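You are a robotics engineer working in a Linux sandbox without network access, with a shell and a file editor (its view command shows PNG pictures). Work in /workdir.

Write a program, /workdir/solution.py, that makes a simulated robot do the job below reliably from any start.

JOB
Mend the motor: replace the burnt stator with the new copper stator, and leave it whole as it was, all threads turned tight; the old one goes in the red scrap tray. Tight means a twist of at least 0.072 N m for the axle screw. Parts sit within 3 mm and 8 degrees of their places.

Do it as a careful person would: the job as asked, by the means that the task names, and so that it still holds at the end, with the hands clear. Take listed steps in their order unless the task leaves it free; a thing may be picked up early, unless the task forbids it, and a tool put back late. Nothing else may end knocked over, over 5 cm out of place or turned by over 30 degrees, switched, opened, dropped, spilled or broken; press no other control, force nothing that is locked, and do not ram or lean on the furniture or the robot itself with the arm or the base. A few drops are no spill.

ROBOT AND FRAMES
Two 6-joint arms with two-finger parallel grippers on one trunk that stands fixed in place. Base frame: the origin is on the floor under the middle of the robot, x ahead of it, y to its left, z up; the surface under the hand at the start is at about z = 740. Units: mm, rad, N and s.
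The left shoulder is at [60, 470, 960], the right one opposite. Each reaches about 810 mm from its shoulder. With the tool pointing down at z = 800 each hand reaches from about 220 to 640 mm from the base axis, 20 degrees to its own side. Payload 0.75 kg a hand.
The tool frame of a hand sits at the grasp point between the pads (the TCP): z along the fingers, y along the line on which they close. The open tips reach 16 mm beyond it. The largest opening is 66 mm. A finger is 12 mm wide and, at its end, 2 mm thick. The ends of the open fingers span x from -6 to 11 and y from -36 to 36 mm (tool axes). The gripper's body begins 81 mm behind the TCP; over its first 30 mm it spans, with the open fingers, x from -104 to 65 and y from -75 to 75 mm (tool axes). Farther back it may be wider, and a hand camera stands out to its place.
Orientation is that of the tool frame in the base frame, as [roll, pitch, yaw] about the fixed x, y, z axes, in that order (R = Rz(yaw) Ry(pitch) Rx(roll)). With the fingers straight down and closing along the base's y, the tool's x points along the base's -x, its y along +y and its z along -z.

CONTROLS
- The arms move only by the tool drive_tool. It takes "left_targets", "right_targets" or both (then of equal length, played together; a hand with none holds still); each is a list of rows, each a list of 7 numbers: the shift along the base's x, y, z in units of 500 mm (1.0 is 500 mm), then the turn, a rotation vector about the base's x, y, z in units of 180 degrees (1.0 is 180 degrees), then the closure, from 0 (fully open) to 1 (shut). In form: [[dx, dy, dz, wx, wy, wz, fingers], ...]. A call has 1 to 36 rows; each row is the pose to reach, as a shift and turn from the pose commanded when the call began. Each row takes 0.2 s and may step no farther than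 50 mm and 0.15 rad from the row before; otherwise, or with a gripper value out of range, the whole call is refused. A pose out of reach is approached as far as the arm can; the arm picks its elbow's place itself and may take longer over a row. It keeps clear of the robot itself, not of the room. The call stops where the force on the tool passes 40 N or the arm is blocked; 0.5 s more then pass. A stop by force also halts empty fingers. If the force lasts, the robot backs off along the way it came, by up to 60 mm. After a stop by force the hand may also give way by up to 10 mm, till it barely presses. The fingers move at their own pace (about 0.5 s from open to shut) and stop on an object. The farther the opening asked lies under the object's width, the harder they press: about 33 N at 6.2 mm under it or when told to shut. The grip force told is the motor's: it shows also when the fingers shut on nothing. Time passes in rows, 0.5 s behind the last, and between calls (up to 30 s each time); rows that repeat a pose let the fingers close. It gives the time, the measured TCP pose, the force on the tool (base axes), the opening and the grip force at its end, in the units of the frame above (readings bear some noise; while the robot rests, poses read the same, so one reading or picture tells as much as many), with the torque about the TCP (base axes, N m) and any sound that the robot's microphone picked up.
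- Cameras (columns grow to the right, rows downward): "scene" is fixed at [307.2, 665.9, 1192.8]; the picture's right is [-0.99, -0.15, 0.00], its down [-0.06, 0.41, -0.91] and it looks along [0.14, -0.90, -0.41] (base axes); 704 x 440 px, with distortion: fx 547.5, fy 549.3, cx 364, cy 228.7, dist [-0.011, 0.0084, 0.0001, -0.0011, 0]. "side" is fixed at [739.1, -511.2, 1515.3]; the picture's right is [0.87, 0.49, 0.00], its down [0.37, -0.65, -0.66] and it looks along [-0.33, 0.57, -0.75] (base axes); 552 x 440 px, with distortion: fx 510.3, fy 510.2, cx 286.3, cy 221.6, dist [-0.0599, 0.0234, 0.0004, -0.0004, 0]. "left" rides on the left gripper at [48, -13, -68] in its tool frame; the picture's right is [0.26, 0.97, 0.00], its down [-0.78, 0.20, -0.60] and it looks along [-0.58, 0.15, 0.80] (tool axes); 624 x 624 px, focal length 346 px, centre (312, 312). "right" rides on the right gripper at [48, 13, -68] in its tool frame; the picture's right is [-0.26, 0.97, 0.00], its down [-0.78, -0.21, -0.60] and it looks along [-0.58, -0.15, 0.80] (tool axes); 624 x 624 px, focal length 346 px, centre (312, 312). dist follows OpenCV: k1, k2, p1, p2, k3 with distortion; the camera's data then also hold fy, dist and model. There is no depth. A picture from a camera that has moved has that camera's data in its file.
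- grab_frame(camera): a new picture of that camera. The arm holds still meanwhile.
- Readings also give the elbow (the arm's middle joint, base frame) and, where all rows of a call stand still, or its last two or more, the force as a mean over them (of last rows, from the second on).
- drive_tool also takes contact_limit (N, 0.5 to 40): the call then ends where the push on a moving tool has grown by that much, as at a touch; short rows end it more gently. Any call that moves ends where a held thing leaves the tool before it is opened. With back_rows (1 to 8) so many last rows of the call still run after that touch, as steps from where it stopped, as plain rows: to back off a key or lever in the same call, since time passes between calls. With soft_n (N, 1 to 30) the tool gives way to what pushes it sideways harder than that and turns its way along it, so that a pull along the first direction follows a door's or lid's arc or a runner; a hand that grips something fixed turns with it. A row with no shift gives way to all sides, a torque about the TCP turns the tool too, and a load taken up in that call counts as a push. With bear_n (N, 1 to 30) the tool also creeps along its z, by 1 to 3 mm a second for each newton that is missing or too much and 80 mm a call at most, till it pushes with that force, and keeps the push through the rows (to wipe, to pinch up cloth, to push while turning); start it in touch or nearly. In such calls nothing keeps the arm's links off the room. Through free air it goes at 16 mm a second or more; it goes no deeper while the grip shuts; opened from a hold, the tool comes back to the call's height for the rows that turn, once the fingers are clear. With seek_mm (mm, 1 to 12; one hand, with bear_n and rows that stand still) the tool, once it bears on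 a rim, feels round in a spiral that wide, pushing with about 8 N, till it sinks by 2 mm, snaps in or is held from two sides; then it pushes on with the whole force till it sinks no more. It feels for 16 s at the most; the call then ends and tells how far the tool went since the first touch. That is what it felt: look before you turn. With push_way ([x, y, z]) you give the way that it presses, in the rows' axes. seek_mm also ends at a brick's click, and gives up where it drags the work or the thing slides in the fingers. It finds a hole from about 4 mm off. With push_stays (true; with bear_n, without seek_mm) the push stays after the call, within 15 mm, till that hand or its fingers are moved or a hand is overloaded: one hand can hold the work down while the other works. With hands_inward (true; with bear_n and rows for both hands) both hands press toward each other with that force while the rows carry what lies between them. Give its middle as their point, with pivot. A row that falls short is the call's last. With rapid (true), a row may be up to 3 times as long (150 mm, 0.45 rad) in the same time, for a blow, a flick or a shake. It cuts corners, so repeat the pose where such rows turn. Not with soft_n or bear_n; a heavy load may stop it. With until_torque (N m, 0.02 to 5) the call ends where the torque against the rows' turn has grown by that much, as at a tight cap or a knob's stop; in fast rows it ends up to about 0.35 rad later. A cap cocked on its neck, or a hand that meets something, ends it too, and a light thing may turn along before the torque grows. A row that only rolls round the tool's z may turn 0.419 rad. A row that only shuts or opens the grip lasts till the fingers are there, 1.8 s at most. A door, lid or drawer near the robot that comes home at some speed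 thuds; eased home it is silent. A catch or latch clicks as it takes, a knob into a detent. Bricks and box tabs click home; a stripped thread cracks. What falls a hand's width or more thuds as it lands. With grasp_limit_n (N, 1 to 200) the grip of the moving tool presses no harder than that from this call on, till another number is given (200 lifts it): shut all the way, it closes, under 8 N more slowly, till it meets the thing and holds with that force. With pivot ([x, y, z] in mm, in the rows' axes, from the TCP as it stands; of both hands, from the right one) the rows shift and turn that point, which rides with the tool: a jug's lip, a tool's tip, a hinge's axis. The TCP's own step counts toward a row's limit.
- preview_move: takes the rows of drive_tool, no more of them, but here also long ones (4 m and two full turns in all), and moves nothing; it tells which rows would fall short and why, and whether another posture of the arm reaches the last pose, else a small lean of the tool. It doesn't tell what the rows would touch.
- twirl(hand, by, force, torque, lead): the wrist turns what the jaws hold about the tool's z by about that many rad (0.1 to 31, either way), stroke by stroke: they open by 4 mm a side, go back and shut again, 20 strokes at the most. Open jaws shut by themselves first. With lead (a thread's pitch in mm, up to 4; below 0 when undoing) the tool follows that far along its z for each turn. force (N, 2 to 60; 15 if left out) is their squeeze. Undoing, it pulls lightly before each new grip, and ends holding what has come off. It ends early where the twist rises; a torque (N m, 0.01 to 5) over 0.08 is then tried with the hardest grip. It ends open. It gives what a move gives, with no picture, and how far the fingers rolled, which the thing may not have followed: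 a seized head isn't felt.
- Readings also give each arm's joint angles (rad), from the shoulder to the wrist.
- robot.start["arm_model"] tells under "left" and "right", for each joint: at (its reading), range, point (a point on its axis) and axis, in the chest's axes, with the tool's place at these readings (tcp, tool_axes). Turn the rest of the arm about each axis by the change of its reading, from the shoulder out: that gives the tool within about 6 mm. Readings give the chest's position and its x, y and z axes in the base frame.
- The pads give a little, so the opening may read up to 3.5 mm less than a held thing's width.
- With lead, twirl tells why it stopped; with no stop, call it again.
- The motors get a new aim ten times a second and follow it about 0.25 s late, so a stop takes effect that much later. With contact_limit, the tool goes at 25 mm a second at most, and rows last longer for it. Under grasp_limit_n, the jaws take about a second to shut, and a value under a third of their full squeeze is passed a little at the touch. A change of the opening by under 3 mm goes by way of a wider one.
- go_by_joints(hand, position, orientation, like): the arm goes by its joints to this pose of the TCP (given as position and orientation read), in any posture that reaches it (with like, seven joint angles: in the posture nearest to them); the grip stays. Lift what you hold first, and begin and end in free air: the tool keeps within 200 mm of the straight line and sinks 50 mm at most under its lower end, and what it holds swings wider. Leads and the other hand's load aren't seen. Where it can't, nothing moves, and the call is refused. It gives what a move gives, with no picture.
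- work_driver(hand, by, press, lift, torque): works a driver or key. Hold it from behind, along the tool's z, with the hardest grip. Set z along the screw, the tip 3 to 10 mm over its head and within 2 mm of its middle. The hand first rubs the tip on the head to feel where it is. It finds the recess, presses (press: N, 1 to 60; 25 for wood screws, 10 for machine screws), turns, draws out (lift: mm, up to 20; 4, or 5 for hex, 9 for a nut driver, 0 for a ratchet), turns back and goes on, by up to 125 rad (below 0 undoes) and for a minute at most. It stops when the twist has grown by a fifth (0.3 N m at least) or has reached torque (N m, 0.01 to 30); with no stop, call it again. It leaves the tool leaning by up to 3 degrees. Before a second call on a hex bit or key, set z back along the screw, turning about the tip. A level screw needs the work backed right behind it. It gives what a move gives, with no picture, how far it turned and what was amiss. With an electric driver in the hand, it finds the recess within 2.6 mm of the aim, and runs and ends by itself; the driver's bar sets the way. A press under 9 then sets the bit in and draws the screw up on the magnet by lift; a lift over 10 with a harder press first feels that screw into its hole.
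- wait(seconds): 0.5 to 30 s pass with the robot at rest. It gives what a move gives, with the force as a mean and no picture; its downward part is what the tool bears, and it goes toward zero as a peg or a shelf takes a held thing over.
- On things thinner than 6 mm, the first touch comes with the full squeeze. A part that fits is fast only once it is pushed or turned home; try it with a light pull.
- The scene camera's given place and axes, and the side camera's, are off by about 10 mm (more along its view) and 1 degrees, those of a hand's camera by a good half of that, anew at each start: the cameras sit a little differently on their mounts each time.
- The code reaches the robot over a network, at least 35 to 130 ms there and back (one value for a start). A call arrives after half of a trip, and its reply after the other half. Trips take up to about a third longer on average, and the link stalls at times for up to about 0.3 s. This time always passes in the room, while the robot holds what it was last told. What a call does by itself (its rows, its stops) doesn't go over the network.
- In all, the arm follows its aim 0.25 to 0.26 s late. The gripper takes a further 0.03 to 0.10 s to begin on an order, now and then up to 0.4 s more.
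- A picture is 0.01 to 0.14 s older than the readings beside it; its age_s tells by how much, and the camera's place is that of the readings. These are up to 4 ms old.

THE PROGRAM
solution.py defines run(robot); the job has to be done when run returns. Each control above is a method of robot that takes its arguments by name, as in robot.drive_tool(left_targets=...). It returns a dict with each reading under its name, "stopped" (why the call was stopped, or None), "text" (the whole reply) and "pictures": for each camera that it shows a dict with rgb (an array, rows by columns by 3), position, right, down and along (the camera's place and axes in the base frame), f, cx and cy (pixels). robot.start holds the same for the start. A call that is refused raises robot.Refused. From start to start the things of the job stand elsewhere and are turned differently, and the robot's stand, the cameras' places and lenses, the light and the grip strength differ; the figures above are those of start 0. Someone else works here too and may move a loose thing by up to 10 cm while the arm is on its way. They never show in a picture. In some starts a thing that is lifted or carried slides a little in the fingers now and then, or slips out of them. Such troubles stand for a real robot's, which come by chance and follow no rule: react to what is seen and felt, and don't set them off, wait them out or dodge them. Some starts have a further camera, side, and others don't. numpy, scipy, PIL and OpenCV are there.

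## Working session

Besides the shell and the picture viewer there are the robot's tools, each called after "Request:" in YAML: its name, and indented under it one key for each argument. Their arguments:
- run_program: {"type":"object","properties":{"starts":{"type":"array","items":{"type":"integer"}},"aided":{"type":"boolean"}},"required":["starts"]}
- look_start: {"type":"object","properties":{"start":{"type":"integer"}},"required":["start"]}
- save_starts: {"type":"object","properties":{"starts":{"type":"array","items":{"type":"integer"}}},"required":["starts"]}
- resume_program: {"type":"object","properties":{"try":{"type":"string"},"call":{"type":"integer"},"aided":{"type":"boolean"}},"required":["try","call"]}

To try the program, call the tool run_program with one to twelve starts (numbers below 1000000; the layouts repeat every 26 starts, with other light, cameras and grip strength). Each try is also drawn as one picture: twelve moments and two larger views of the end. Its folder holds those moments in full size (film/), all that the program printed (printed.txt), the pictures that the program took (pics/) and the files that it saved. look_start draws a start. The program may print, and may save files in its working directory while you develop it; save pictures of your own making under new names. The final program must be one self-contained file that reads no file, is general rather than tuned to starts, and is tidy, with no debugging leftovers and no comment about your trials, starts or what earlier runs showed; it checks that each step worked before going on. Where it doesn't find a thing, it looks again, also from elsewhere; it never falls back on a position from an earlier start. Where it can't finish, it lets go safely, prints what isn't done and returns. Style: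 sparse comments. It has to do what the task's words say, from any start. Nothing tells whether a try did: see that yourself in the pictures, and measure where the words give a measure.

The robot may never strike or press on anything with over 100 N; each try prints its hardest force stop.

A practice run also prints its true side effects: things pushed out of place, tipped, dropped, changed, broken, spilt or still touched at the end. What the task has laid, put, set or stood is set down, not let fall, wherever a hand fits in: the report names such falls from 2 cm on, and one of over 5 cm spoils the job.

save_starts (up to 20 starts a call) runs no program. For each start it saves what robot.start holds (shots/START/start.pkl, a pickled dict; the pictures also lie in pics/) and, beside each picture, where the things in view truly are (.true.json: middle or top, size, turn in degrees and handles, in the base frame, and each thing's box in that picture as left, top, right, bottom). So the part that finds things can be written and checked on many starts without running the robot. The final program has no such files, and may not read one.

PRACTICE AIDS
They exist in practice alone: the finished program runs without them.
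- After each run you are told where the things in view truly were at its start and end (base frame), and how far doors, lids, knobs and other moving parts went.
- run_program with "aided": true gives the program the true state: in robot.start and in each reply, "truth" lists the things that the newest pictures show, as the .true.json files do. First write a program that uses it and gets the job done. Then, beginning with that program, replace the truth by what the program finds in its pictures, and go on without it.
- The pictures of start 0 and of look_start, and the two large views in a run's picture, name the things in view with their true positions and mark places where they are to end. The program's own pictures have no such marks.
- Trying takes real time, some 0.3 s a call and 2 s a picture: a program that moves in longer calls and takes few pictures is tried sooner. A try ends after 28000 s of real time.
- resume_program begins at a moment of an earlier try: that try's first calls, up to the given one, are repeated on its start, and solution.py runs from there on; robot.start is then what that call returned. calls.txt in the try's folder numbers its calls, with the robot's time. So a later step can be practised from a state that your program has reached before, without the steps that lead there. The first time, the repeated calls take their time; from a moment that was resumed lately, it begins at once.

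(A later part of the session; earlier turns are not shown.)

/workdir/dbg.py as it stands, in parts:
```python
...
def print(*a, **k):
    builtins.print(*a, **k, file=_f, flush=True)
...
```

```bash
cd /workdir && sed -n 1,14p solution.py && sed -n 600,627p solution.py && sed -n 960,997p solution.py && sed -n 1468,1743p solution.py
```

```text
"""Replace the burnt stator of the lift motor: strip the axle, swap the stator, rebuild, tighten."""
import copy
from functools import lru_cache

import cv2
import numpy as np
from scipy.ndimage import gaussian_filter1d
from scipy.spatial.transform import Rotation

UP = np.array([0., 0., 1.])
DOWN = np.diag([-1., 1., -1.])
JOINTS = [0, 1, 3, 4, 5, 6]


                break
        return norm(miss[:2]) < 2 * side and abs(miss[2]) < 2 * height

    def grip(self, width):
        return self.play([self.aim], [float(np.clip(1 - width / OPEN, 0, 1))])

    def roll(self, angle):
        return self.play([np.r_[self.aim[:5], angle]])

    def twist(self, angle, press=0.):
        """Roll the wrist with no push left in the other joints, but for an aim that lies press mm lower."""
        self.heading, easy = np.zeros(6), (self.joints_for(self.p - press * UP, self.R) + self.sag)[:5]
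        return self.play([np.r_[easy, self.aim[5]], np.r_[easy, angle]])

    def relax(self):
        """Take off whatever push the command still holds."""
        self.heading = np.zeros(6)
        self.play([self.q + self.sag])

    def lower(self, p, R):
        """Go straight down toward p for as long as the tool makes way; tells whether it all but got there."""
        height = self.p[2] - p[2]
        while True:
            self.move(p + max(height - 9, -6) * UP, R, step=2.5)
            before, height = height, self.p[2] - p[2]
            if height < 1.8 or before - height < 1.5 or norm((self.p - p)[:2]) > 3.5:
                return height < 3.5



class Screw(Thing):
    """The head of the axle screw, grey on the brass washer."""
    name, length, step, least_share = 'screw', 19.3, .5, .35

    def prepare(self, shot, t):
        return shot.greyness(), np.clip((shot.greyness().image[..., 0] - 90) / 75, 0, 1)

    def outline(self, eye, grow=0.):
        return joined(far_side(ring(4.45 + grow, -.8, 32), eye), near_side(ring(4.62 + grow, -3.2, 32), eye))

    def areas(self, eye):
        return np.vstack([self.outline(eye, -grow)[0] for grow in (.6, 1.5)]), self.outline(eye, .8)[0]

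    def stance(self, shots):
        """How well the pictures match it upright in the axle's hole, how well leaning on the rim, and which way."""
        def match(R, places):
            return np.mean([coverage(shot, tint, self.areas((shot.t - places[0]) @ R), R, places)
                            for shot, tint in zip(shots, tints)], 0).max()

        tints, leans = [self.prepare(shot, None)[1] for shot in shots], []
        for way in ring(1, 0, 24)[0]:
            tips = np.array([out * way + (AXLE + up) * UP for out, up in ((-1, -3), (-1, -1.5), (-1, 0), (1.5, 1), (3, 1))])
            for R in (rot(angle * np.cross(UP, way)) for angle in np.arange(.2, .65, .1)):
                leans.append((match(R, tips + self.length * R[:, 2]), azimuth(way)))
        return match(np.eye(3), np.outer(SCREW + np.arange(-1, 7, .7), UP)), *max(leans)

    def recess(self, shot):
        """The fine detail of the head's top as seen from straight above, at 10 px a mm."""
        P = (grid((35, 35, 0), 1) / 10 + self.t).reshape(71, 71, 3)
        top = sample(shot.image.mean(2), shot.project(P))
        return cv2.GaussianBlur(top, (0, 0), 2) - cv2.GaussianBlur(top, (0, 0), 3)


def likeness(a, b):
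    return float(cv2.matchTemplate(a, b[15:-15, 15:-15], cv2.TM_CCOEFF_NORMED).max())

            raise Trouble(f"the {arm.hand} hand doesn't see the motor well enough")
        chart()

    def over_screw(self, roll, opening=26):
        """Bring the open fingers over the screw with the wrist at roll, and take a picture."""
        arm = self.right
        arm.grip(opening)
        near = self.busy is arm and norm(arm.p[:2]) < 8 and arm.p[2] < SCREW + 25 and tilt(arm.R) < .1
        if not (near and arm.in_step):
            R = arm.leaned((SCREW + 28) * UP, levelled(arm.R) if near else facing(arm.outward(np.zeros(3)) - roll), 8)
            self.travel(arm, (SCREW + 28) * UP, R)
            arm.jump(arm.joints_for((SCREW + 21) * UP, R))
        arm.roll(roll)
        shot = arm.look()
        self.anchor(arm, shot)
        return shot

    def find_screw(self, shot):
        fit = self.screw.fit(shot, np.eye(3), (SCREW + 4) * UP, (.3, .3, 6), (.01, .01, 0))
        if fit:
            self.screw.t = fit.t
        return fit

    def pinch(self, place, side=1.2, deep=False):
        """Shut the fingers on the screw's head, with their tips at place or, if deep, lowered from there onto the washer."""
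        arm = self.right
        R = arm.leaned((SCREW + 21) * UP, levelled(arm.R), 8)
        p = place - R @ [PAD[0] if deep else PINCH, 0, TIP]
        if norm((arm.p - p)[:2]) > side or abs(arm.p[2] - p[2]) > .9:
            arm.land(p + .5 * UP, R, side, .9, 6, 8 * UP)
        if norm((arm.p - p)[:2]) > 2.5 or not -1.2 < arm.p[2] - p[2] < 2.2:
            return False
        if deep:
            arm.grip(13.5)
            arm.move(p - 4.5 * UP, R, step=2)
        arm.grip(0)
        return 6.5 < arm.width < 10

    def pinch_upright(self, deep=False):
        x, y, top = self.screw.t
        return self.pinch(vec(x, y, WASHER + 1.6 + .6 * np.clip(top - SCREW - 1.5, 0, 2.5)), deep=deep)

    def stand_screw(self):
        """A screw that has missed the axle's hole leans on its rim; fingers that shut along its lean stand it up."""
        arm, washer = self.right, self.washer
        for count in range(5):
            shots = [self.over_screw(roll, 44) for roll in (0, -ROLL)]
            upright, leaning, way = self.screw.stance(shots)
            if upright > max(leaning, .5):
                return True
            for shot in shots:
                fit = washer.fit(shot, washer.R, washer.t, (8, 8, 3), washer.doubt)
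                if fit:
                    washer.adopt(fit, shot)
            if leaning < .3 or norm(washer.t[:2]) > 7.5:
                break
            arm.roll((arm.q[5] + heading_of(arm.R) - way + np.pi / 2 + ROLL) % np.pi - ROLL)
            if self.pinch((WASHER + 4.3) * UP, .6) and count and tilt(washer.R) < .1:
                arm.twist(arm.q[5] + SHORT_STROKE)
        return False

    def undo_screw(self, strokes=8):
        for _ in range(2 * strokes + 4):
            if not self.find_screw(self.over_screw(ROLL)):
                raise Trouble("can't see the screw")
            strokes -= self.pinch_upright() and self.right.twist(-ROLL)
            if not strokes:
                return
        raise Trouble("the screw doesn't come out")

    def see_head(self):
        """How far the screw's head stands over its seat, and the look of its recess."""
        shot = self.over_screw(-ROLL)
        if not self.find_screw(shot):
            raise Lost(self.washer, "doesn't hold the screw over the axle")
        return self.screw.t[2] - SCREW, self.screw.recess(shot)

    def run_in(self, strokes=7):
        arm = self.right
        if arm.load or not (self.washer.on_axle and self.stand_screw()):
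            self.put_back_washer()
        for _ in range(3 * strokes):
            rise = self.see_head()[0]
            if strokes <= 0 and rise < 3:
                return
            if self.pinch_upright():
                strokes = strokes - (rise < 7) if arm.twist(LONG_STROKE - ROLL) or rise > 3 else 0
        raise Trouble("the screw doesn't go in")

    def tighten(self):
        """Short strokes with the whole height of the head in the hardest grip, till it fails to follow four in a row."""
        arm, stalls, recess = self.right, 0, self.see_head()[1]
        for _ in range(20):
            whole = self.pinch_upright(deep=True) and arm.twist(SHORT_STROKE - ROLL, press=4)
            rolled = arm.q[5] > 1.8 - ROLL
            arm.relax()
            before, (rise, recess) = recess, self.see_head()
            if rolled:
                stalls = stalls + (1 if whole else .5) if likeness(recess, before) > .72 else 0
            if stalls > 3 and rise < 3:
                return
        raise Trouble("the screw doesn't get tight")

    def take_off(self, part):
        arm = self.right
        if arm.load is not part:
            if self.bench.floor(part.t) < 0:
                return
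            try:
                self.take(arm, part)
            except Stuck:
                if part is self.bell:
                    self.undo_screw(3)
                raise
        self.park(arm, arm)

    def scrap(self):
        part, tray = self.burnt, self.tray
        for _ in range(6):
            if tray.t is None:
                self.hunt(tray)
            arm = next((arm for arm in (self.right, self.left) if arm.load is part), None)
            if arm is None:
                arm = self.right if part.on_axle else self.arm_for(part, self.nearer_arm(tray.t))
                if tray.holds(part.t) and not (part.fell and self.best_grasp(arm, part)[0] < 2):
                    return
                self.take(arm, part)
            places = tray.places(part.radius + 6)
            cost, place, R = self.best_set_down(arm, places, np.linalg.norm(places - tray.t, axis=1) / 40)
            if cost == np.inf:
                self.park(arm, self.left if arm is self.right else self.right)
                self.take(self.left if arm is self.right else self.right, part)
                continue
            self.travel(arm, self.standing(arm, place, R) + 75 * UP, R)
            if self.sight(tray, self.look(arm), 20) < 6:
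                self.travel(arm, self.standing(arm, place, R) + 45 * UP, R)
                if self.set_down(arm, place, R):
                    self.sight(part, arm.look())
        raise Trouble("the burnt stator isn't in the tray")

    def arm_for(self, part, wanted):
        return min((self.right, self.left), key=lambda arm: self.best_grasp(arm, part)[0] + (arm is not wanted))

    def seat_pose(self, part):
        """Cost and tool axes with which the right hand best holds its load upright on the axle, turned as it was."""
        arm, options = self.right, []
        for turn in np.arange(0, 6.2, part.period or np.pi / 6):
            R = spin(turn) @ part.home @ arm.held[0].T
            p = part.seat * UP - R @ arm.held[1]
            able = part.measured and arm.slack(p + 60 * UP, R) > 0 and tilt(R) < max(.2, self.lean + .1)
            cost = self.costs(arm, p, R, part.opening, self.bench.parts)[0] if able else np.inf
            options.append((cost + (part is self.bell and turn > 0), R))
        return min(options, key=lambda option: option[0])

    def fetch(self, part):
        """Get a part into the right hand so that it can go on the axle, by way of the table if need be."""
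        right = self.right
        for _ in range(4):
            if part not in (right.load, self.left.load):
                if part.t is None:
                    self.hunt(part)
                elif part is self.copper and not part.inspected:
                    self.inspect(part)
                self.take(self.arm_for(part, right), part)
            arm = right if right.load is part else self.left
            self.look(arm)
            if arm is right and self.seat_pose(part)[0] < np.inf:
                return
            self.park(arm, right)
        raise Trouble(f"can't get a good hold of the {part.name}")

    def line_up(self, part, aim):
        """Hold a part just over where it enters, true by the pictures; gives the tool's pose with the part seated."""
        arm = self.right
        for _ in range(3):
            cost, R = self.seat_pose(part)
            if cost == np.inf:
                raise Trouble(f"the {part.name} doesn't lie true in the fingers")
            arm.land(aim + (part.seat + part.entry + 4) * UP - R @ arm.held[1], R, .6, 2, worst=9)
            self.anchor(arm, self.look(arm))
            foot = part.t - part.height * part.R[:, 2] - aim
            if norm(foot[:2]) < .7 and tilt(part.R) < .04:
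                break
        return aim + part.seat * UP - R @ arm.held[1], R

    def bring(self, part):
        arm = self.right
        self.fetch(part)
        R = self.seat_pose(part)[1]
        self.travel(arm, (AXLE + part.height + 18) * UP - R @ arm.held[1], R)
        self.anchor(arm, self.look(arm))

    def put_back_washer(self):
        """Near the axle's end is enough: standing the screw up draws the washer to the middle."""
        self.bring(self.washer)
        self.right.lower(*self.line_up(self.washer, np.zeros(3)))
        self.release(self.right)
        self.stand_screw()

    def put_on(self, part):
        arm = self.right
        if part.mounted and arm.load is not part and not part.fell:
            return
        self.bring(part)
        for aim in np.vstack([np.zeros((3, 3)), ring(.6, 0, 4)[0]]):
            p, R = self.line_up(part, aim)
            if arm.lower(p, R):
                self.anchor(arm, self.look(arm))
                if norm(part.t - part.seat * UP) < 4 and tilt(part.R) < .1:
                    break
            arm.move(p + (part.entry + 14) * UP, R, step=6)
        else:
            raise Trouble(f"the {part.name} doesn't go on the axle")
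        self.release(arm)
        shot = arm.look()
        self.anchor(arm, shot)
        fit = part.fit(shot, levelled(part.R), part.seat * UP, (.5, .5, 6), (.015, .015, .2))
        if not fit or fit.t[2] > part.seat + 2.8:
            raise Lost(part, "doesn't sit on the axle")
        part.R, part.t = levelled(fit.R), part.seat * UP

    def recover(self):
        arm = self.busy
        if arm:
            if not arm.load:
                arm.relax()
                arm.grip(min(OPEN, arm.width + 14))
            p, R = arm.pose
            if p[2] < 130:
                arm.move(arm.within_reach(p + 45 * UP, R), R, step=10)

    def attempt(self, step, *args):
        lost = None
        for count in range(TRIES):
            try:
                if count:
                    self.recover()
                if lost:
                    self.hunt(lost)
                lost = None
                return step(*args)
            except Trouble as trouble:
                if count == TRIES - 1:
                    raise
                print(f'{trouble}; trying again')
                lost = getattr(trouble, 'thing', lost)

    def steps(self):
        return [('look over the table', self.survey), ('measure the motor', self.level), ('undo the screw', self.undo_screw),
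                ('take off the rotor bell', self.take_off, self.bell), ('take off the bearing', self.take_off, self.bearing),
                ('put the burnt stator in the tray', self.scrap), ('put on the copper stator', self.put_on, self.copper),
                ('put on the bearing', self.put_on, self.bearing), ('put on the rotor bell', self.put_on, self.bell),
                ('turn the screw in', self.run_in), ('turn the screw tight', self.tighten)]

    def withdraw(self):
        arm = self.busy
        if arm:
            if arm.load:
                self.park(arm, arm)
            self.recover()
            self.rest(arm)


def run(robot):
    job = Job(robot)
    steps = job.steps()
    try:
        while steps:
            job.attempt(*steps[0][1:])
            steps.pop(0)
    except Exception as trouble:
        print(f'Gave up: {trouble}. Not done: ' + '; '.join(step[0] for step in steps) + '.')
    try:
        job.attempt(job.withdraw)
    except Exception as trouble:
        print(f'The hands are not clear: {trouble}.')
```

```bash
cd /workdir && ls runs/081_start323/pics | grep -v json | tail -60 | tr '\n' ' '; echo; cat dev/fsheet.py; grep -n "grab_frame\|twirl\|go_by" runs/081_start323/calls.txt | sed -n '40,200p' | awk '{printf "%s %s %s; ", $1,$2,$4}'
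```

```text
237_right.png 243_right.png 250_right.png 254_right.png 259_right.png 261_right.png 269_right.png 272_right.png 276_right.png 284_right.png 288_right.png 292_right.png 297_right.png 300_right.png 302_right.png 304_right.png 307_right.png 310_right.png 318_right.png 320_right.png 327_right.png 332_right.png 341_right.png 345_right.png 349_right.png 357_right.png 360_right.png 372_right.png 375_right.png 387_right.png 390_right.png 402_right.png 405_right.png 416_right.png 419_right.png 433_right.png 435_right.png 437_right.png 442_right.png 446_right.png 450_right.png 462_right.png 469_right.png 476_right.png 483_right.png 489_right.png 498_right.png 508_right.png 519_right.png 530_right.png 536_right.png 541_right.png 550_right.png 553_right.png 562_right.png 576_right.png 588_right.png 602_right.png 617_right.png 631_right.png 
import sys, glob, os, cv2, numpy as np
run, cols, size, crop = sys.argv[1], int(sys.argv[2]), int(sys.argv[3]), [int(v) for v in sys.argv[4].split(',')]
lo, hi = int(sys.argv[5]), int(sys.argv[6])
fs = [f for f in sorted(glob.glob(f'/workdir/runs/{run}/pics/*.png')) if lo <= int(os.path.basename(f)[:3]) <= hi and 'scene' not in f and 'side' not in f]
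tiles = []
for f in fs:
    im = cv2.imread(f); cx, cy, h = crop
    im = cv2.resize(im[max(cy-h,0):cy+h, max(cx-h,0):cx+h], (size, size), interpolation=cv2.INTER_CUBIC)
    cv2.putText(im, os.path.basename(f)[:-4], (4, 16), 0, .5, (0, 255, 255), 1)
    tiles.append(im)
while len(tiles) % cols: tiles.append(np.zeros_like(tiles[0]))
cv2.imwrite('/workdir/m.png', np.vstack([np.hstack(tiles[i:i+cols]) for i in range(0, len(tiles), cols)]))
print(len(fs))
157:157 235.6 grab_frame; 161:161 240.6 grab_frame; 169:169 251.6 grab_frame; 178:178 261.8 grab_frame; 183:183 268.3 grab_frame; 186:186 271.1 grab_frame; 188:188 272.8 grab_frame; 190:190 274.6 grab_frame; 193:193 277.8 grab_frame; 196:196 281.0 grab_frame; 201:201 287.7 grab_frame; 203:203 289.6 grab_frame; 209:209 297.0 grab_frame; 215:215 304.4 grab_frame; 219:219 307.9 grab_frame; 224:224 313.1 grab_frame; 226:226 314.8 grab_frame; 233:233 324.8 grab_frame; 236:236 327.4 grab_frame; 240:240 331.7 grab_frame; 247:247 341.5 grab_frame; 251:251 346.6 grab_frame; 255:255 351.0 grab_frame; 259:259 354.5 grab_frame; 262:262 357.5 grab_frame; 264:264 359.2 grab_frame; 266:266 361.1 grab_frame; 269:269 364.2 grab_frame; 272:272 367.7 grab_frame; 279:279 377.6 grab_frame; 281:281 379.4 grab_frame; 288:288 388.8 grab_frame; 292:292 393.8 grab_frame; 301:301 406.3 grab_frame; 305:305 410.7 grab_frame; 309:309 414.4 grab_frame; 314:314 419.0 go_by_joints; 316:316 419.9 grab_frame; 319:319 422.9 grab_frame; 330:330 437.9 grab_frame; 333:333 441.0 grab_frame; 345:345 456.7 grab_frame; 348:348 459.8 grab_frame; 359:359 474.0 grab_frame; 362:362 476.9 grab_frame; 372:372 491.1 grab_frame; 375:375 494.1 grab_frame; 388:388 511.9 grab_frame; 390:390 513.9 grab_frame; 392:392 515.6 grab_frame; 397:397 520.0 grab_frame; 401:401 522.9 grab_frame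; 405:405 528.0 grab_frame; 414:414 537.4 go_by_joints; 416:416 538.3 grab_frame; 421:421 547.3 go_by_joints; 423:423 548.2 grab_frame; 428:428 552.8 go_by_joints; 430:430 553.7 grab_frame; 437:437 566.2 grab_frame; 442:442 575.5 grab_frame; 451:451 587.1 grab_frame; 460:460 598.6 grab_frame; 471:471 617.7 grab_frame; 481:481 635.2 grab_frame; 487:487 646.2 grab_frame; 492:492 655.6 grab_frame; 500:500 669.7 grab_frame; 503:503 671.6 grab_frame; 512:512 682.2 grab_frame; 523:523 694.3 go_by_joints; 524:524 695.1 go_by_joints; 526:526 697.0 grab_frame; 537:537 710.7 grab_frame; 551:551 729.7 grab_frame; 565:565 748.3 grab_frame; 576:576 761.1 go_by_joints; 577:577 762.0 go_by_joints; 579:579 763.9 grab_frame; 
```

```bash
cd /workdir && python3 dev/fsheet.py 081_start323 8 230 330,330,130 340 640
```

```text
38
```

View /workdir/m.png

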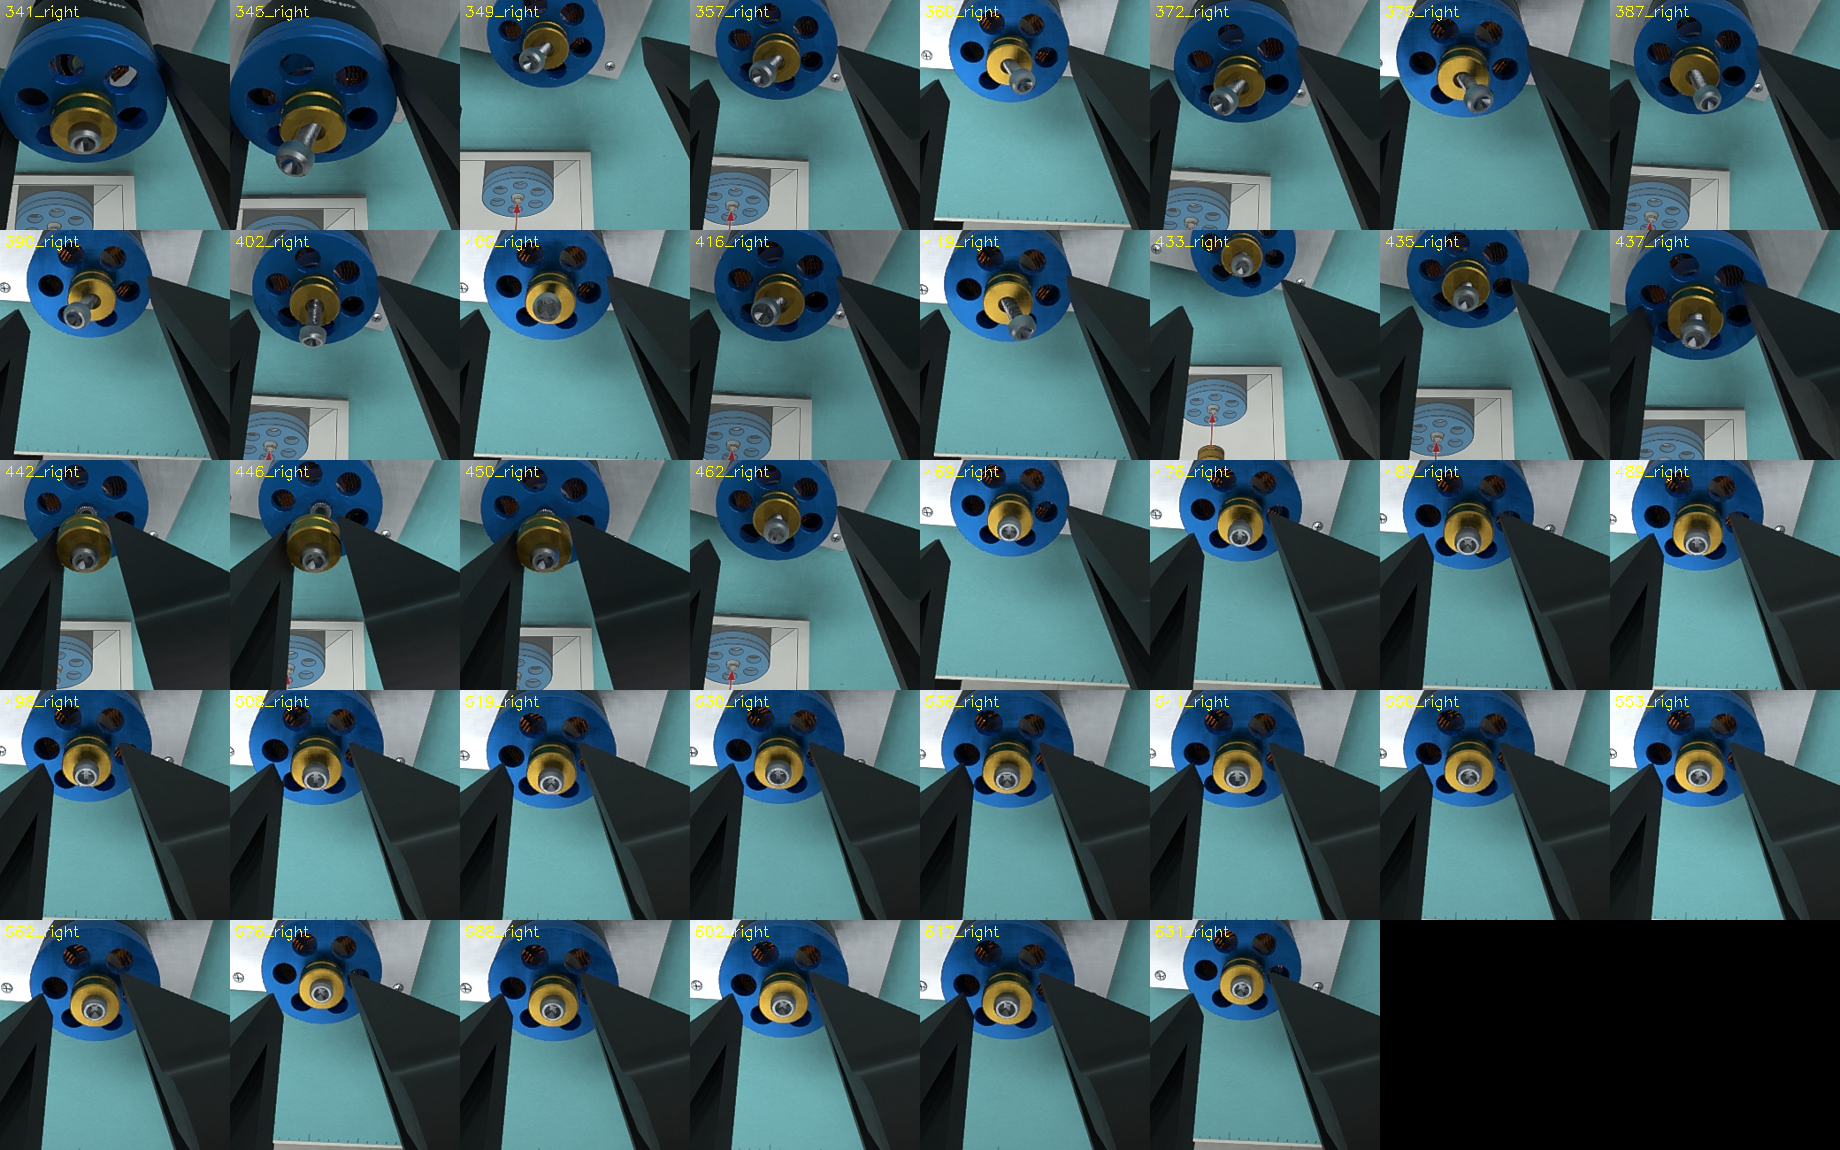

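```bash
cd /workdir && cp solution.py dev/final_keep.py && md5sum dev/final_keep.py dev/final_080.py && cat > solution.py <<'E'
def run(robot):
    r = robot.grab_frame(camera='right')
    for t in r['truth']:
        if any(k in str(t) for k in ('axle screw', 'bearing')):
            print(t)
E
ls old dev | tr '\n' ' '; grep -l "work_driver" -r old dev src *.py | head -20
```

```text
72096296b899523e1ff7f8a77589a233  dev/final_keep.py
72096296b899523e1ff7f8a77589a233  dev/final_080.py
dev: b1.py b2.py b3.py c1.py c2.py c_arm_old.py common.py core0.py d1.py ed.py final_062.py final_069.py final_075.py final_080.py final_keep.py fsheet.py g1.py g2.py g3.py g4.pkl g4.py g5.py g6.pkl g6.py g7.pkl g7.py g8.py h1.py h2.py h3.py holder.py k1.py k2.py k3.py kin.py lands.py lands2.py ld.py lint.py map.py mv.py n1.py n2.py n3.py n4.py n5.pkl n5.py n6.npy n6.py n7.py n8.py pin.py r1.py r2.py reachmap.py rim.sh shape.py sheet.py solution_045.py src_037 src_042 src_050 src_056 src_061 src_062 src_070 src_075 src_080 stat.py t1.py t10.py t11.py t12.py t13.py t14.py t15.py t16.py t2.py t3.py t4.py t5.py t6.py t7.py t8.py t9.py tr.py v1.py v2.py v3.py v4.py v5.py v6.py x_grip.py x_near.py x_rim.py x_seek.py x_slid.py x_slip.py x_twist.py x_washer.py yaws.py  old: base.py dbg.py e1.py e10.py e11.py e12.py e13.py e14.py e15.py e16.py e17.py e18.py e19.py e2.py e20.py e3.py e4.py e5.py e6.py e7.py e8.py e9.py kin_part.py src x_common.py old/e18.py
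```

Request:
resume_program:
  try: "081_start323"
  call: 430
  aided: true

```text
start 323: the program ran to its end; ended at 554 s after 1 calls; force stops 0; side effects: none; picture: runs/082_start323/film.png
truly, at the start (base frame, mm): copper stator middle [588.0, -191.0, 749.0], turned 131.0 degrees; ball bearing middle [515.0, -150.0, 798.0], turned -90.0 degrees; rotor bell middle [515.0, -150.0, 792.0], turned -90.0 degrees; brass cup washer middle [515.0, -150.0, 812.0], turned -90.0 degrees; axle screw middle [515.0, -150.0, 811.0], turned -90.0 degrees; burnt stator middle [515.0, -150.0, 784.0], turned -90.0 degrees; scrap top [364.0, 58.0, 744.0], turned -101.0 degrees; yellow screwdriver middle [435.0, -307.0, 824.0], turned -54.0 degrees; red scrap tray middle [364.0, 58.0, 756.0], turned -101.0 degrees; screwdriver holder middle [424.0, -291.0, 768.0], turned -54.0 degrees; stator holder middle [530.0, 65.0, 749.0], turned -90.0 degrees
truly, at the end (base frame, mm): copper stator middle [514.0, -150.0, 784.0], turned 121.0 degrees; ball bearing middle [515.0, -150.0, 798.0], turned -91.0 degrees; rotor bell middle [515.0, -150.0, 792.0], turned -90.0 degrees; brass cup washer middle [514.0, -150.0, 812.0], turned -91.0 degrees; axle screw middle [515.0, -150.0, 816.0], turned 179.0 degrees; burnt stator middle [361.0, 51.0, 752.0], turned -90.0 degrees; scrap top [364.0, 58.0, 744.0], turned -101.0 degrees; yellow screwdriver middle [435.0, -307.0, 824.0], turned -54.0 degrees; screwdriver holder middle [424.0, -291.0, 768.0], turned -54.0 degrees; stator holder middle [530.0, 65.0, 749.0], turned -90.0 degrees; red scrap tray middle [364.0, 58.0, 756.0], turned -101.0 degrees; motor leaflet middle [777.0, -267.0, 873.0], turned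 -76.0 degrees
{'name': 'ball bearing', 'centre': [515.0, -150.0, 798.0], 'size': [21.0, 21.0, 11.0], 'yaw': -91.0, 'tilt': 0, 'foot_top_z': [792.0, 803.0]}
{'name': 'axle screw', 'centre': [515.0, -150.0, 816.0], 'size': [9.0, 9.0, 20.0], 'yaw': 179.0, 'tilt': 0, 'foot_top_z': [806.0, 826.0]}
```

```bash
cd /workdir && cp dev/final_keep.py solution.py && cat old/e18.py; echo ------; cat b.sh; echo -----; wc -l old/x_common.py old/base.py old/dbg.py dbg.py x_common.py; cat o.sh; echo ----; cat dev/x_twist.py; ls src
```

```text
def run(robot):
    try: main(robot)
    finally: finish()
def main(robot):
    robot, a, l, S, g1, R1, ax = load(robot, '/workdir/runs/021_start1/state_over.pkl')
    c = S.t + [.4, -.2, -.8]; L = 838 - 744.7
    def snap(tag):
        s = a.look(); keep(s, tag, p=a.p, Rt=a.R, w=a.width, mt=S.t, mR=S.R, truth=robot.truth); print('snap', tag, a.p - c, np.degrees(between(a.R[:, 2], -UP)), 'j6 %.2f' % a.q[5], a.width, a.reading('contact_force'), a.reading('torque'))
    for T in (.08, .12, .16, .22, .3, .45):
        t0 = a.state['t']; r = a.note(robot.work_driver(hand='right', by=4, press=10, lift=4, torque=T)); print('T', T, '%.0fs' % (r['t'] - t0), {k: v for k, v in r.items() if not k.startswith(('left', 'right', 'chest', 'text', 'truth', 'pictures'))})
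        snap('T%.2f' % T); robot.show('axle screw', 'yellow screwdriver')
        a.aim = a.q + a.sag; a.shift([0, 0, 16], step=6); a.jump(c + [0, 0, 71 + 25 + L], DOWN); a.land(c + [0, 0, 71 + 6 + L], DOWN, side=.8); snap('over')
------
#!/bin/bash
# b.sh [python lines appended to the debug build]; b.sh final -> the plain program
cd /workdir
if [ "$1" = final ]; then cat src/*.py main.py > solution.py; else cat src/*.py dbg.py > solution.py; [ -f "$1" ] && cat "$1" >> solution.py || echo "$1" >> solution.py; fi
python3 -m py_compile solution.py
-----
   45 old/x_common.py
   43 old/base.py
   30 old/dbg.py
  116 dbg.py
   45 x_common.py
  279 total
#!/bin/bash
cat $(ls -d /workdir/runs/* | tail -1)/out.txt | cut -c1-${1:-240}
----
MAX_CALLS = 1100
def _measure(self):
    arm = self.right
    for _ in range(4):
        self.find_screw(self.over_screw(1.5))
        if self.pinch_upright(): break
    def still(n=2):
        T = []
        for i in range(n):
            arm.note(SPY.wait(seconds=.5)); T.append(arm.reading('torque')[2])
        return np.mean(T)
    yaw = lambda: SPY.known['axle screw']['yaw']
    arm.twist(arm.q[5]); j0, y0 = arm.aim[5], yaw()
    print('MEASURE grip', arm.reading('finger_force'), 'w', arm.width, 'T0 %.3f' % still(), 'yaw', y0)
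    for d in np.r_[np.arange(1, 16) * .06, .9 + np.arange(1, 11) * .15]:
        arm.roll(j0 - d)
        print('M %3.0f T %.3f lag %.0f turned %.0f w %.1f' % (np.degrees(d), still(), 1000 * (arm.aim[5] - arm.q[5]), wrap(yaw() - y0, 360), arm.width))
_steps = Job.steps
Job.steps = lambda self: _steps(self) + [('measure', types.MethodType(_measure, self))]
a_geom.py
b_edges.py
c_arm.py
d_things.py
e_bench.py
f_hands.py
g_job.py
```

```bash
cd /workdir && grep -l "work_driver" runs/*/calls.txt; for f in $(grep -l "work_driver" runs/*/calls.txt); do d=$(dirname $f); echo == $d; cut -c1-420 $d/printed.txt | tail -40; done
```

```text
runs/022_start1/calls.txt
== runs/022_start1
```

```bash
cd /workdir && ls runs/022_start1 runs/021_start1; cut -c1-400 runs/022_start1/out.txt | head -50; echo; cat old/e17.py; cat dbg.py; for d in runs/*; do grep -l "^MEASURE" $d/out.txt 2>/dev/null; done
```

```text
runs/021_start1:
calls.txt
film.png
hist.pkl
log.pkl
out.txt
printed.txt
solution.py
state_over.pkl

runs/022_start1:
calls.txt
film.png
hist.pkl
log.pkl
out.txt
printed.txt
solution.py
  #202 work_driver {'hand': 'right', 'by': 4, 'press': 10, 'lift': 4, 'torque': 0.08} the bit has slid off the head ['turned: 0.0', 'stopped: the bit has slid off the head']
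T 0.08 26s {'stopped': 'the bit has slid off the head', 't': 312.3, 'turned': 0.0}
snap T0.08 [-25.68 -25.82 144.82] [-33.98 -34.75   0.  ] j6 -1.24 23.7 [0.6, 0.5, -4.3] [0.02, -0.19, -0.17]
   TRUE axle screw ([465.0, -150.0, 811.0], 1.0, 0)
   TRUE yellow screwdriver ([431.0, -167.0, 885.0], 8.0, 48)
   land True 1 miss [ 0.73 -0.16 -0.7 ] [-0.02  0.08 -0.48] sag [  1. -22.  -7.   2.   1.  -2.] 1.7s
snap over [  0.73  -0.16 169.6 ] [ 0.02 -0.08  0.  ] j6 0.70 23.7 [1.7, 1.1, 3.4] [-0.11, 0.28, 0.0]
  #208 work_driver {'hand': 'right', 'by': 4, 'press': 10, 'lift': 4, 'torque': 0.12} the bit has slid off the head ['turned: 0.0', 'stopped: the bit has slid off the head']
T 0.12 28s {'stopped': 'the bit has slid off the head', 't': 345.9, 'turned': 0.0}
snap T0.12 [-25.74 -24.71 145.44] [-34.06 -35.87   0.  ] j6 -1.31 23.8 [-1.0, -0.2, -5.2] [0.03, -0.17, -0.15]
   TRUE axle screw ([465.0, -150.0, 811.0], 1.0, 0)
   TRUE yellow screwdriver ([431.0, -166.0, 886.0], 13.0, 49)
   land True 1 miss [-0.46  0.36  0.81] [ 0.18 -0.03  0.26] sag [  1. -20.  -9.  -0.   2.   1.] 1.6s
snap over [ -0.46   0.36 171.11] [-0.18  0.03  0.  ] j6 0.68 23.8 [0.9, 1.9, 2.6] [-0.1, 0.24, 0.0]
  #214 work_driver {'hand': 'right', 'by': 4, 'press': 10, 'lift': 4, 'torque': 0.16} the bit has slid off the head ['turned: 0.0', 'stopped: the bit has slid off the head']
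T 0.16 19s {'stopped': 'the bit has slid off the head', 't': 370.3, 'turned': 0.0}
snap T0.16 [-25.13 -25.13 144.35] [-33.93 -35.79   0.  ] j6 -1.32 24.0 [-0.1, -0.2, -5.2] [0.03, -0.2, -0.17]
   TRUE axle screw ([465.0, -150.0, 811.0], 1.0, 0)
   TRUE yellow screwdriver ([431.0, -168.0, 884.0], 14.0, 44)
   land False 6 miss [ 0.03 -1.16 -1.19] [-0.15  0.09  0.04] sag [  1. -20. -11.   2.   3.   1.] 9.6s
snap over [  0.03  -1.16 169.11] [ 0.15 -0.09  0.  ] j6 0.69 24.0 [-1.4, -0.4, 2.0] [-0.01, 0.16, 0.0]
  #225 work_driver {'hand': 'right', 'by': 4, 'press': 10, 'lift': 4, 'torque': 0.22} the bit has slid off the head ['turned: 0.0', 'stopped: the bit has slid off the head']
T 0.22 17s {'stopped': 'the bit has slid off the head', 't': 401.0, 'turned': 0.0}
snap T0.22 [-27.21 -27.73 142.14] [-35.86 -34.17   0.  ] j6 -1.26 24.2 [-1.4, 0.1, -4.3] [0.09, -0.16, -0.19]
   TRUE axle screw ([465.0, -150.0, 811.0], 1.0, 0)
   TRUE yellow screwdriver ([429.0, -170.0, 881.0], 9.0, 43)
   land True 2 miss [ 0.24 -0.15 -0.  ] [-0.02  0.08 -0.37] sag [  0. -22.  -7.   2.   1.  -1.] 3.3s
snap over [  0.24  -0.15 170.3 ] [ 0.02 -0.08  0.  ] j6 0.69 24.2 [0.4, 1.1, 3.6] [-0.1, 0.26, -0.03]
  #232 work_driver {'hand': 'right', 'by': 4, 'press': 10, 'lift': 4, 'torque': 0.3} the bit has slid off the head ['turned: 0.0', 'stopped: the bit has slid off the head']
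T 0.3 28s {'stopped': 'the bit has slid off the head', 't': 436.2, 'turned': 0.0}
snap T0.30 [-26.3  -24.63 131.59] [-33.77 -36.44   0.  ] j6 -1.32 24.3 [-0.5, 0.5, -4.4] [0.01, -0.21, -0.17]
   TRUE axle screw ([465.0, -150.0, 811.0], 1.0, 0)
   TRUE yellow screwdriver ([429.0, -169.0, 870.0], 14.0, 42)
   land True 1 miss [ 0.03  0.33 -0.03] [0.13 0.26 0.31] sag [  1. -24.  -3.  -1.  -2.   5.] 1.6s
snap over [  0.03   0.33 170.27] [-0.12 -0.26  0.  ] j6 0.68 24.3 [0.9, 1.1, 3.6] [-0.06, 0.26, -0.03]
  #238 work_driver {'hand': 'right', 'by': 4, 'press': 10, 'lift': 4, 'torque': 0.45} the bit has slid off the head ['turned: 0.0', 'stopped: the bit has slid off the head']
T 0.45 26s {'stopped': 'the bit has slid off the head', 't': 468.2, 'turned': 0.0}
snap T0.45 [-27.57 -25.48 133.62] [-35.59 -34.42   0.  ] j6 -1.29 24.1 [6.0, 1.7, -4.1] [-0.08, -0.17, -0.12]
   TRUE axle screw ([465.0, -150.0, 811.0], 1.0, 0)
   TRUE yellow screwdriver ([428.0, -169.0, 872.0], 10.0, 41)
   land True 1 miss [ 0.24  0.08 -0.04] [-0.04 -0.31 -0.07] sag [  0. -22.  -6.   2.   2.   2.] 1.6s
snap over [  0.24   0.08 170.26] [ 0.04  0.31 -0.  ] j6 0.69 24.1 [1.3, 1.5, 3.5] [-0.11, 0.26, -0.03]

def run(robot):
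    try: main(robot)
    finally: finish()
def main(robot):
    robot, a, l, S = load(robot, '/workdir/runs/020_start1/state_driver.pkl')
    c = S.t + [.4, -.2, -.8]
    def snap(tag):
        s = a.look(); keep(s, tag, p=a.p, Rt=a.R, w=a.width, mt=S.t, mR=S.R, truth=robot.truth); print('snap', tag, a.p, a.width, a.reading('contact_force'))
    top, col = vec(388.94, -323.53, 893.9), vec(387.22, -324.91, 821.07); ax = unit(top - col)
    R = rot(between(UP, ax)) @ facing(np.radians(-23))
    g = col + ax * (838 - col[2])
    a.grip(46); a.land(g + ax * 90, R, side=1.5, height=3); snap('above'); a.move(g + ax * 12, R, step=15); a.land(g, R, side=.8); snap('at')
    a.grip(0); snap('grip'); g1, R1 = a.pose; robot.show('yellow screwdriver')
    a.move(g1 + ax * 35, R1, step=8); a.move(g1 + ax * 95, R1, step=15); snap('up'); robot.show('yellow screwdriver', 'screwdriver holder')
    L = 838 - 744.7
    a.move(c + [-40, -90, 185], DOWN); snap('free')
    a.land(c + [0, 0, 71 + 7 + L], DOWN); snap('over'); robot.show('yellow screwdriver', 'axle screw')
    save(robot, 'over', a, l, S, g1, R1, ax)


import resource, pickle, builtins, time, os, sys, types, traceback
np.set_printoptions(precision=2, suppress=True, linewidth=220)
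LOG = []
_G = globals()
_f = open('out.txt', 'w')
def print(*a, **k):
    builtins.print(*a, **k, file=_f, flush=True)
NAMES = {'washer': 'brass cup washer', 'rotor bell': 'rotor bell', 'bearing': 'ball bearing', 'copper stator': 'copper stator', 'burnt stator': 'burnt stator', 'scrap tray': 'red scrap tray'}
class Spy:
    def __init__(s, robot):
        global SPY
        SPY = s; s.r = robot; s.start = robot.start; s.Refused = robot.Refused; s.known = {}; s.n = 0; s.t = 0; s.motor = None; s.take(robot.start)
    def take(s, r):
        s.t = r.get('t', s.t)
        for t in r.get('truth') or []:
            if 'centre' in t: s.known[t['name']] = dict(t, n=s.n)
        if s.motor is None and 'rotor bell' in s.known: s.motor = np.array(s.known['rotor bell']['centre']) * [1, 1, 0] + [0, 0, 750]
    def __getattr__(s, name):
        f = getattr(s.r, name)
        def g(**k):
            s.n += 1
            if s.n > MAX_CALLS: raise RuntimeError('too many calls')
            try: r = f(**k)
            except s.Refused as e:
                print('  #%d %s REFUSED' % (s.n, name), e); raise
            s.take(r)
            extra = [l for l in r['text'].split('\n') if not l.startswith(('left_', 'right_', 'chest', 't:', 'taken', 'right joints', 'left joints', 'stopped in'))]
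            if extra or r['stopped']: print('  #%d %.0fs %s' % (s.n, s.t, name), {a: b for a, b in k.items() if 'targets' not in a and name != 'go_by_joints'}, r['stopped'], extra)
            return r
        return g
    def true(s, name):
        t = s.known.get(NAMES.get(name, name))
        return '' if not t else 'TRUE %s y%d t%d (%d)' % (np.array(t['centre']) - s.motor, t['yaw'], t['tilt'], s.n - t['n'])
TAG = ['']
def wrapm(cls, name, after=None, before=None):
    f = getattr(cls, name)
    def g(self, *a, **k):
        n = SPY.n
        if before: before(self, *a, **k)
        r = f(self, *a, **k)
        if after: after(self, r, SPY.n - n, *a, **k)
        return r
    setattr(cls, name, g)
def _lk(self, s, n):
    s.log = dict(n=SPY.n, hand=self.hand, tag=TAG[0], R=s.R, t=s.t, q=s.q, w=self.width, pose=self.pose, site=self.site, balance=self.balance, held=self.load and self.held, load=self.load and self.load.name,
        truth={k: (v['centre'], v['yaw'], v['tilt']) for k, v in SPY.known.items()}, motor=SPY.motor, mount=self.mount, offsets=self.offsets, time=SPY.t, fits=[]); LOG.append(s.log)
wrapm(Arm, 'look', _lk)
wrapm(Arm, 'place_camera', lambda self, r, n, s: hasattr(s, 'log') and s.log.update(R=s.R, t=s.t, pose=self.place(s.q), site=self.site))
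wrapm(Arm, 'land', lambda self, r, n, p, R, *a, **k: print('      land', r, n, 'at', p, 'miss', self.p - p, np.degrees(rotvec(self.R @ R.T)).round(1), 'sag', (self.sag * 1000).round(0)))
wrapm(Arm, 'calibrate', lambda self, r, n, s, f: print('    cal', self.hand, '%.2f' % f.share, f.count, f.t, 'site', self.site[1], np.degrees(self.offsets)))
wrapm(Arm, 'shift_site', lambda self, r, n, by: print('      shift', by))
def _fit(self, f, n, shot, R, t, *a, **k):
    if f and hasattr(shot, 'log'):
        P = self.outline((shot.t - f.t) @ f.R)[0]; shot.log['marks'] = np.vstack([shot.log.get('marks', np.zeros((0, 2))), shot.project(P @ f.R.T + f.t)]); shot.log['fits'].append((self.name, f.R, f.t))
    if TAG[0] != 'survey': print('      #%d fit' % SPY.n, self.name, *(('m%.2f s%.2f n%d' % (f.match, f.share, f.count), f.t, 'd', f.t - t, np.degrees(between(UP, f.R[:, 2]))[:2].round(1), 'y%.1f' % np.degrees(azimuth(f.R[:, 0]))) if f else ('NONE', t)), SPY.true(self.name))
wrapm(Thing, 'fit', _fit)
wrapm(Hands, 'travel', lambda self, r, n, arm, p, R: print('    #%d travel' % SPY.n, arm.hand, n, p.round(0), 'yaw %.0f lean %.0f' % (np.degrees(heading_of(R)), np.degrees(tilt(R))), 'miss', (arm.p - p).round(0)))
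wrapm(Hands, 'best_grasp', lambda self, r, n, arm, part: print('    grasp', arm.hand, part.name, np.array(r)))
wrapm(Hands, 'best_set_down', lambda self, r, n, arm, *a: print('    spot', arm.hand, '%.2f' % r[0], r[1]))
wrapm(Hands, 'lift', lambda self, r, n, arm, m: print('    lifted', arm.p, 'w', arm.width, 'held', arm.held[1]), lambda self, arm, m: print('    #%d gripped' % SPY.n, arm.p, 'w', arm.width))
wrapm(Hands, 'measure_load', lambda self, r, n, arm, s: print('      held', arm.held[1], np.degrees(between(-UP, arm.held[0][:, 2]))[:2].round(1), 'w', arm.width))
wrapm(Hands, 'release', None, lambda self, arm: (arm.carry_along(), print('    #%d release at' % SPY.n, arm.load.t, 'F', arm.reading('contact_force'))))
wrapm(Hands, 'hunt', None, lambda self, t: print('  HUNT', t.name, t.t))
wrapm(Screw, 'stance', lambda self, r, n, shots: print('    #%d STANCE %.2f %.2f %.0f' % (SPY.n, r[0], r[1], np.degrees(r[2])), SPY.true('axle screw'), SPY.true('brass cup washer')))
wrapm(Job, 'find_screw', lambda self, r, n, shot: print('    #%d screw %.2f' % (SPY.n, self.screw.t[2] - SCREW if r else 99), SPY.true('axle screw'), SPY.true('brass cup washer')))
wrapm(Job, 'pinch', lambda self, r, n, *a, **k: print('    pinch', r, n, 'w', self.right.width, self.right.p, self.right.reading('contact_force'), 'grip', self.right.reading('finger_force'), SPY.true('rotor bell')))
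wrapm(Arm, 'twist', lambda self, r, n, a, **k: print('    twist', r, '%.2f of %.2f' % (self.q[5], a), self.p, 'w', self.width, 'F', self.reading('contact_force'), 'T', self.reading('torque')))
wrapm(Arm, 'lower', lambda self, r, n, p, R: print('    lower', r, n, self.p - p, 'F', self.reading('contact_force')))
TRACE = []
_play = Arm.play
def _pl(self, aims, *a, **k):
    a0, q0, n, step = self.aim, self.q, SPY.n, self.in_step
    try: return _play(self, aims, *a, **k)
    finally: TRACE.append(dict(n=SPY.n, hand=self.hand, a0=a0, q0=q0, aims=np.array(aims), a1=self.aim, q=self.q, raw=np.array(self.reading('joint angles'))[JOINTS], load=self.load and self.load.name, by=sys._getframe(1).f_code.co_name, sag=self.sag, step=step, F=self.reading('contact_force'), w=self.width, p=self.p))
Arm.play = _pl
_likeness = likeness
def likeness(a, b):
    r = _likeness(a, b); print('    likeness %.3f' % r); return r
def _reg():
    m = types.ModuleType(_G['__name__']); m.__dict__.update(_G); sys.modules[_G['__name__']] = m
def save(job, i):
    _reg(); job.right.robot = job.left.robot = None
    pickle.dump((SPY.n, SPY.motor, SPY.known, job), open('state_%s.pkl' % i, 'wb')); job.right.robot = job.left.robot = SPY
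def load(path):
    _reg(); SPY.n, SPY.motor, SPY.known, job = pickle.load(open(path, 'rb')); job.right.robot = job.left.robot = SPY
    job.__dict__.setdefault('washer', Washer())
    return job
RESUME = None
TROUBLES = [0]
_recover = Job.recover
def _rec(self):
    TROUBLES[0] += 1
    if TROUBLES[0] > MAX_TROUBLES: raise RuntimeError('too many troubles')
    _recover(self)
Job.recover = _rec
MAX_TROUBLES = 6
MAX_CALLS = 650
STOP = 99
def run(robot):
    robot = Spy(robot); t0 = time.time()
    try:
        global RESUME
        if isinstance(RESUME, list):
            RESUME = min(RESUME, key=lambda r: (lambda j: norm(np.array(j.right.state['right_position']) - robot.start['right_position']) + norm(np.array(j.right.state['left_position']) - robot.start['left_position']))(load('/workdir/runs/%s/state_%d.pkl' % r))); print('resumed', RESUME)
        job, first = (load('/workdir/runs/%s/state_%d.pkl' % RESUME), RESUME[1]) if RESUME else (Job(robot), 0)
        for i, (name, *step) in enumerate(job.steps() + [('withdraw', job.withdraw)]):
            if i < first or STOP <= i: continue
            save(job, i); TAG[0] = step[0].__name__ + (' ' + step[1].name if step[1:] else '')
            print('STEP %d %s: call %d, %.0f s, real %.0f s' % (i, name, SPY.n, SPY.t, time.time() - t0))
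            job.attempt(*step)
            if i == 0: print('   things', job.tray.t, job.copper.t, 'driver', job.bench.driver, 'heading', np.degrees(job.heading), 'lean %.2f' % job.lean, job.right.mount_known, job.left.mount_known)
        print('DONE call %d, %.0f s, real %.0f s, cpu %.0f s, %.0f MB' % (SPY.n, SPY.t, time.time() - t0, time.process_time(), resource.getrusage(0).ru_maxrss / 1024))
    except Exception: print(traceback.format_exc())
    finally: pickle.dump(LOG, open('log.pkl', 'wb')); pickle.dump(TRACE, open('trace.pkl', 'wb'))
runs/071_start262/out.txt
runs/071_start263/out.txt
runs/071_start264/out.txt
runs/071_start265/out.txt
runs/071_start266/out.txt
runs/071_start267/out.txt
runs/071_start268/out.txt
runs/071_start269/out.txt
```

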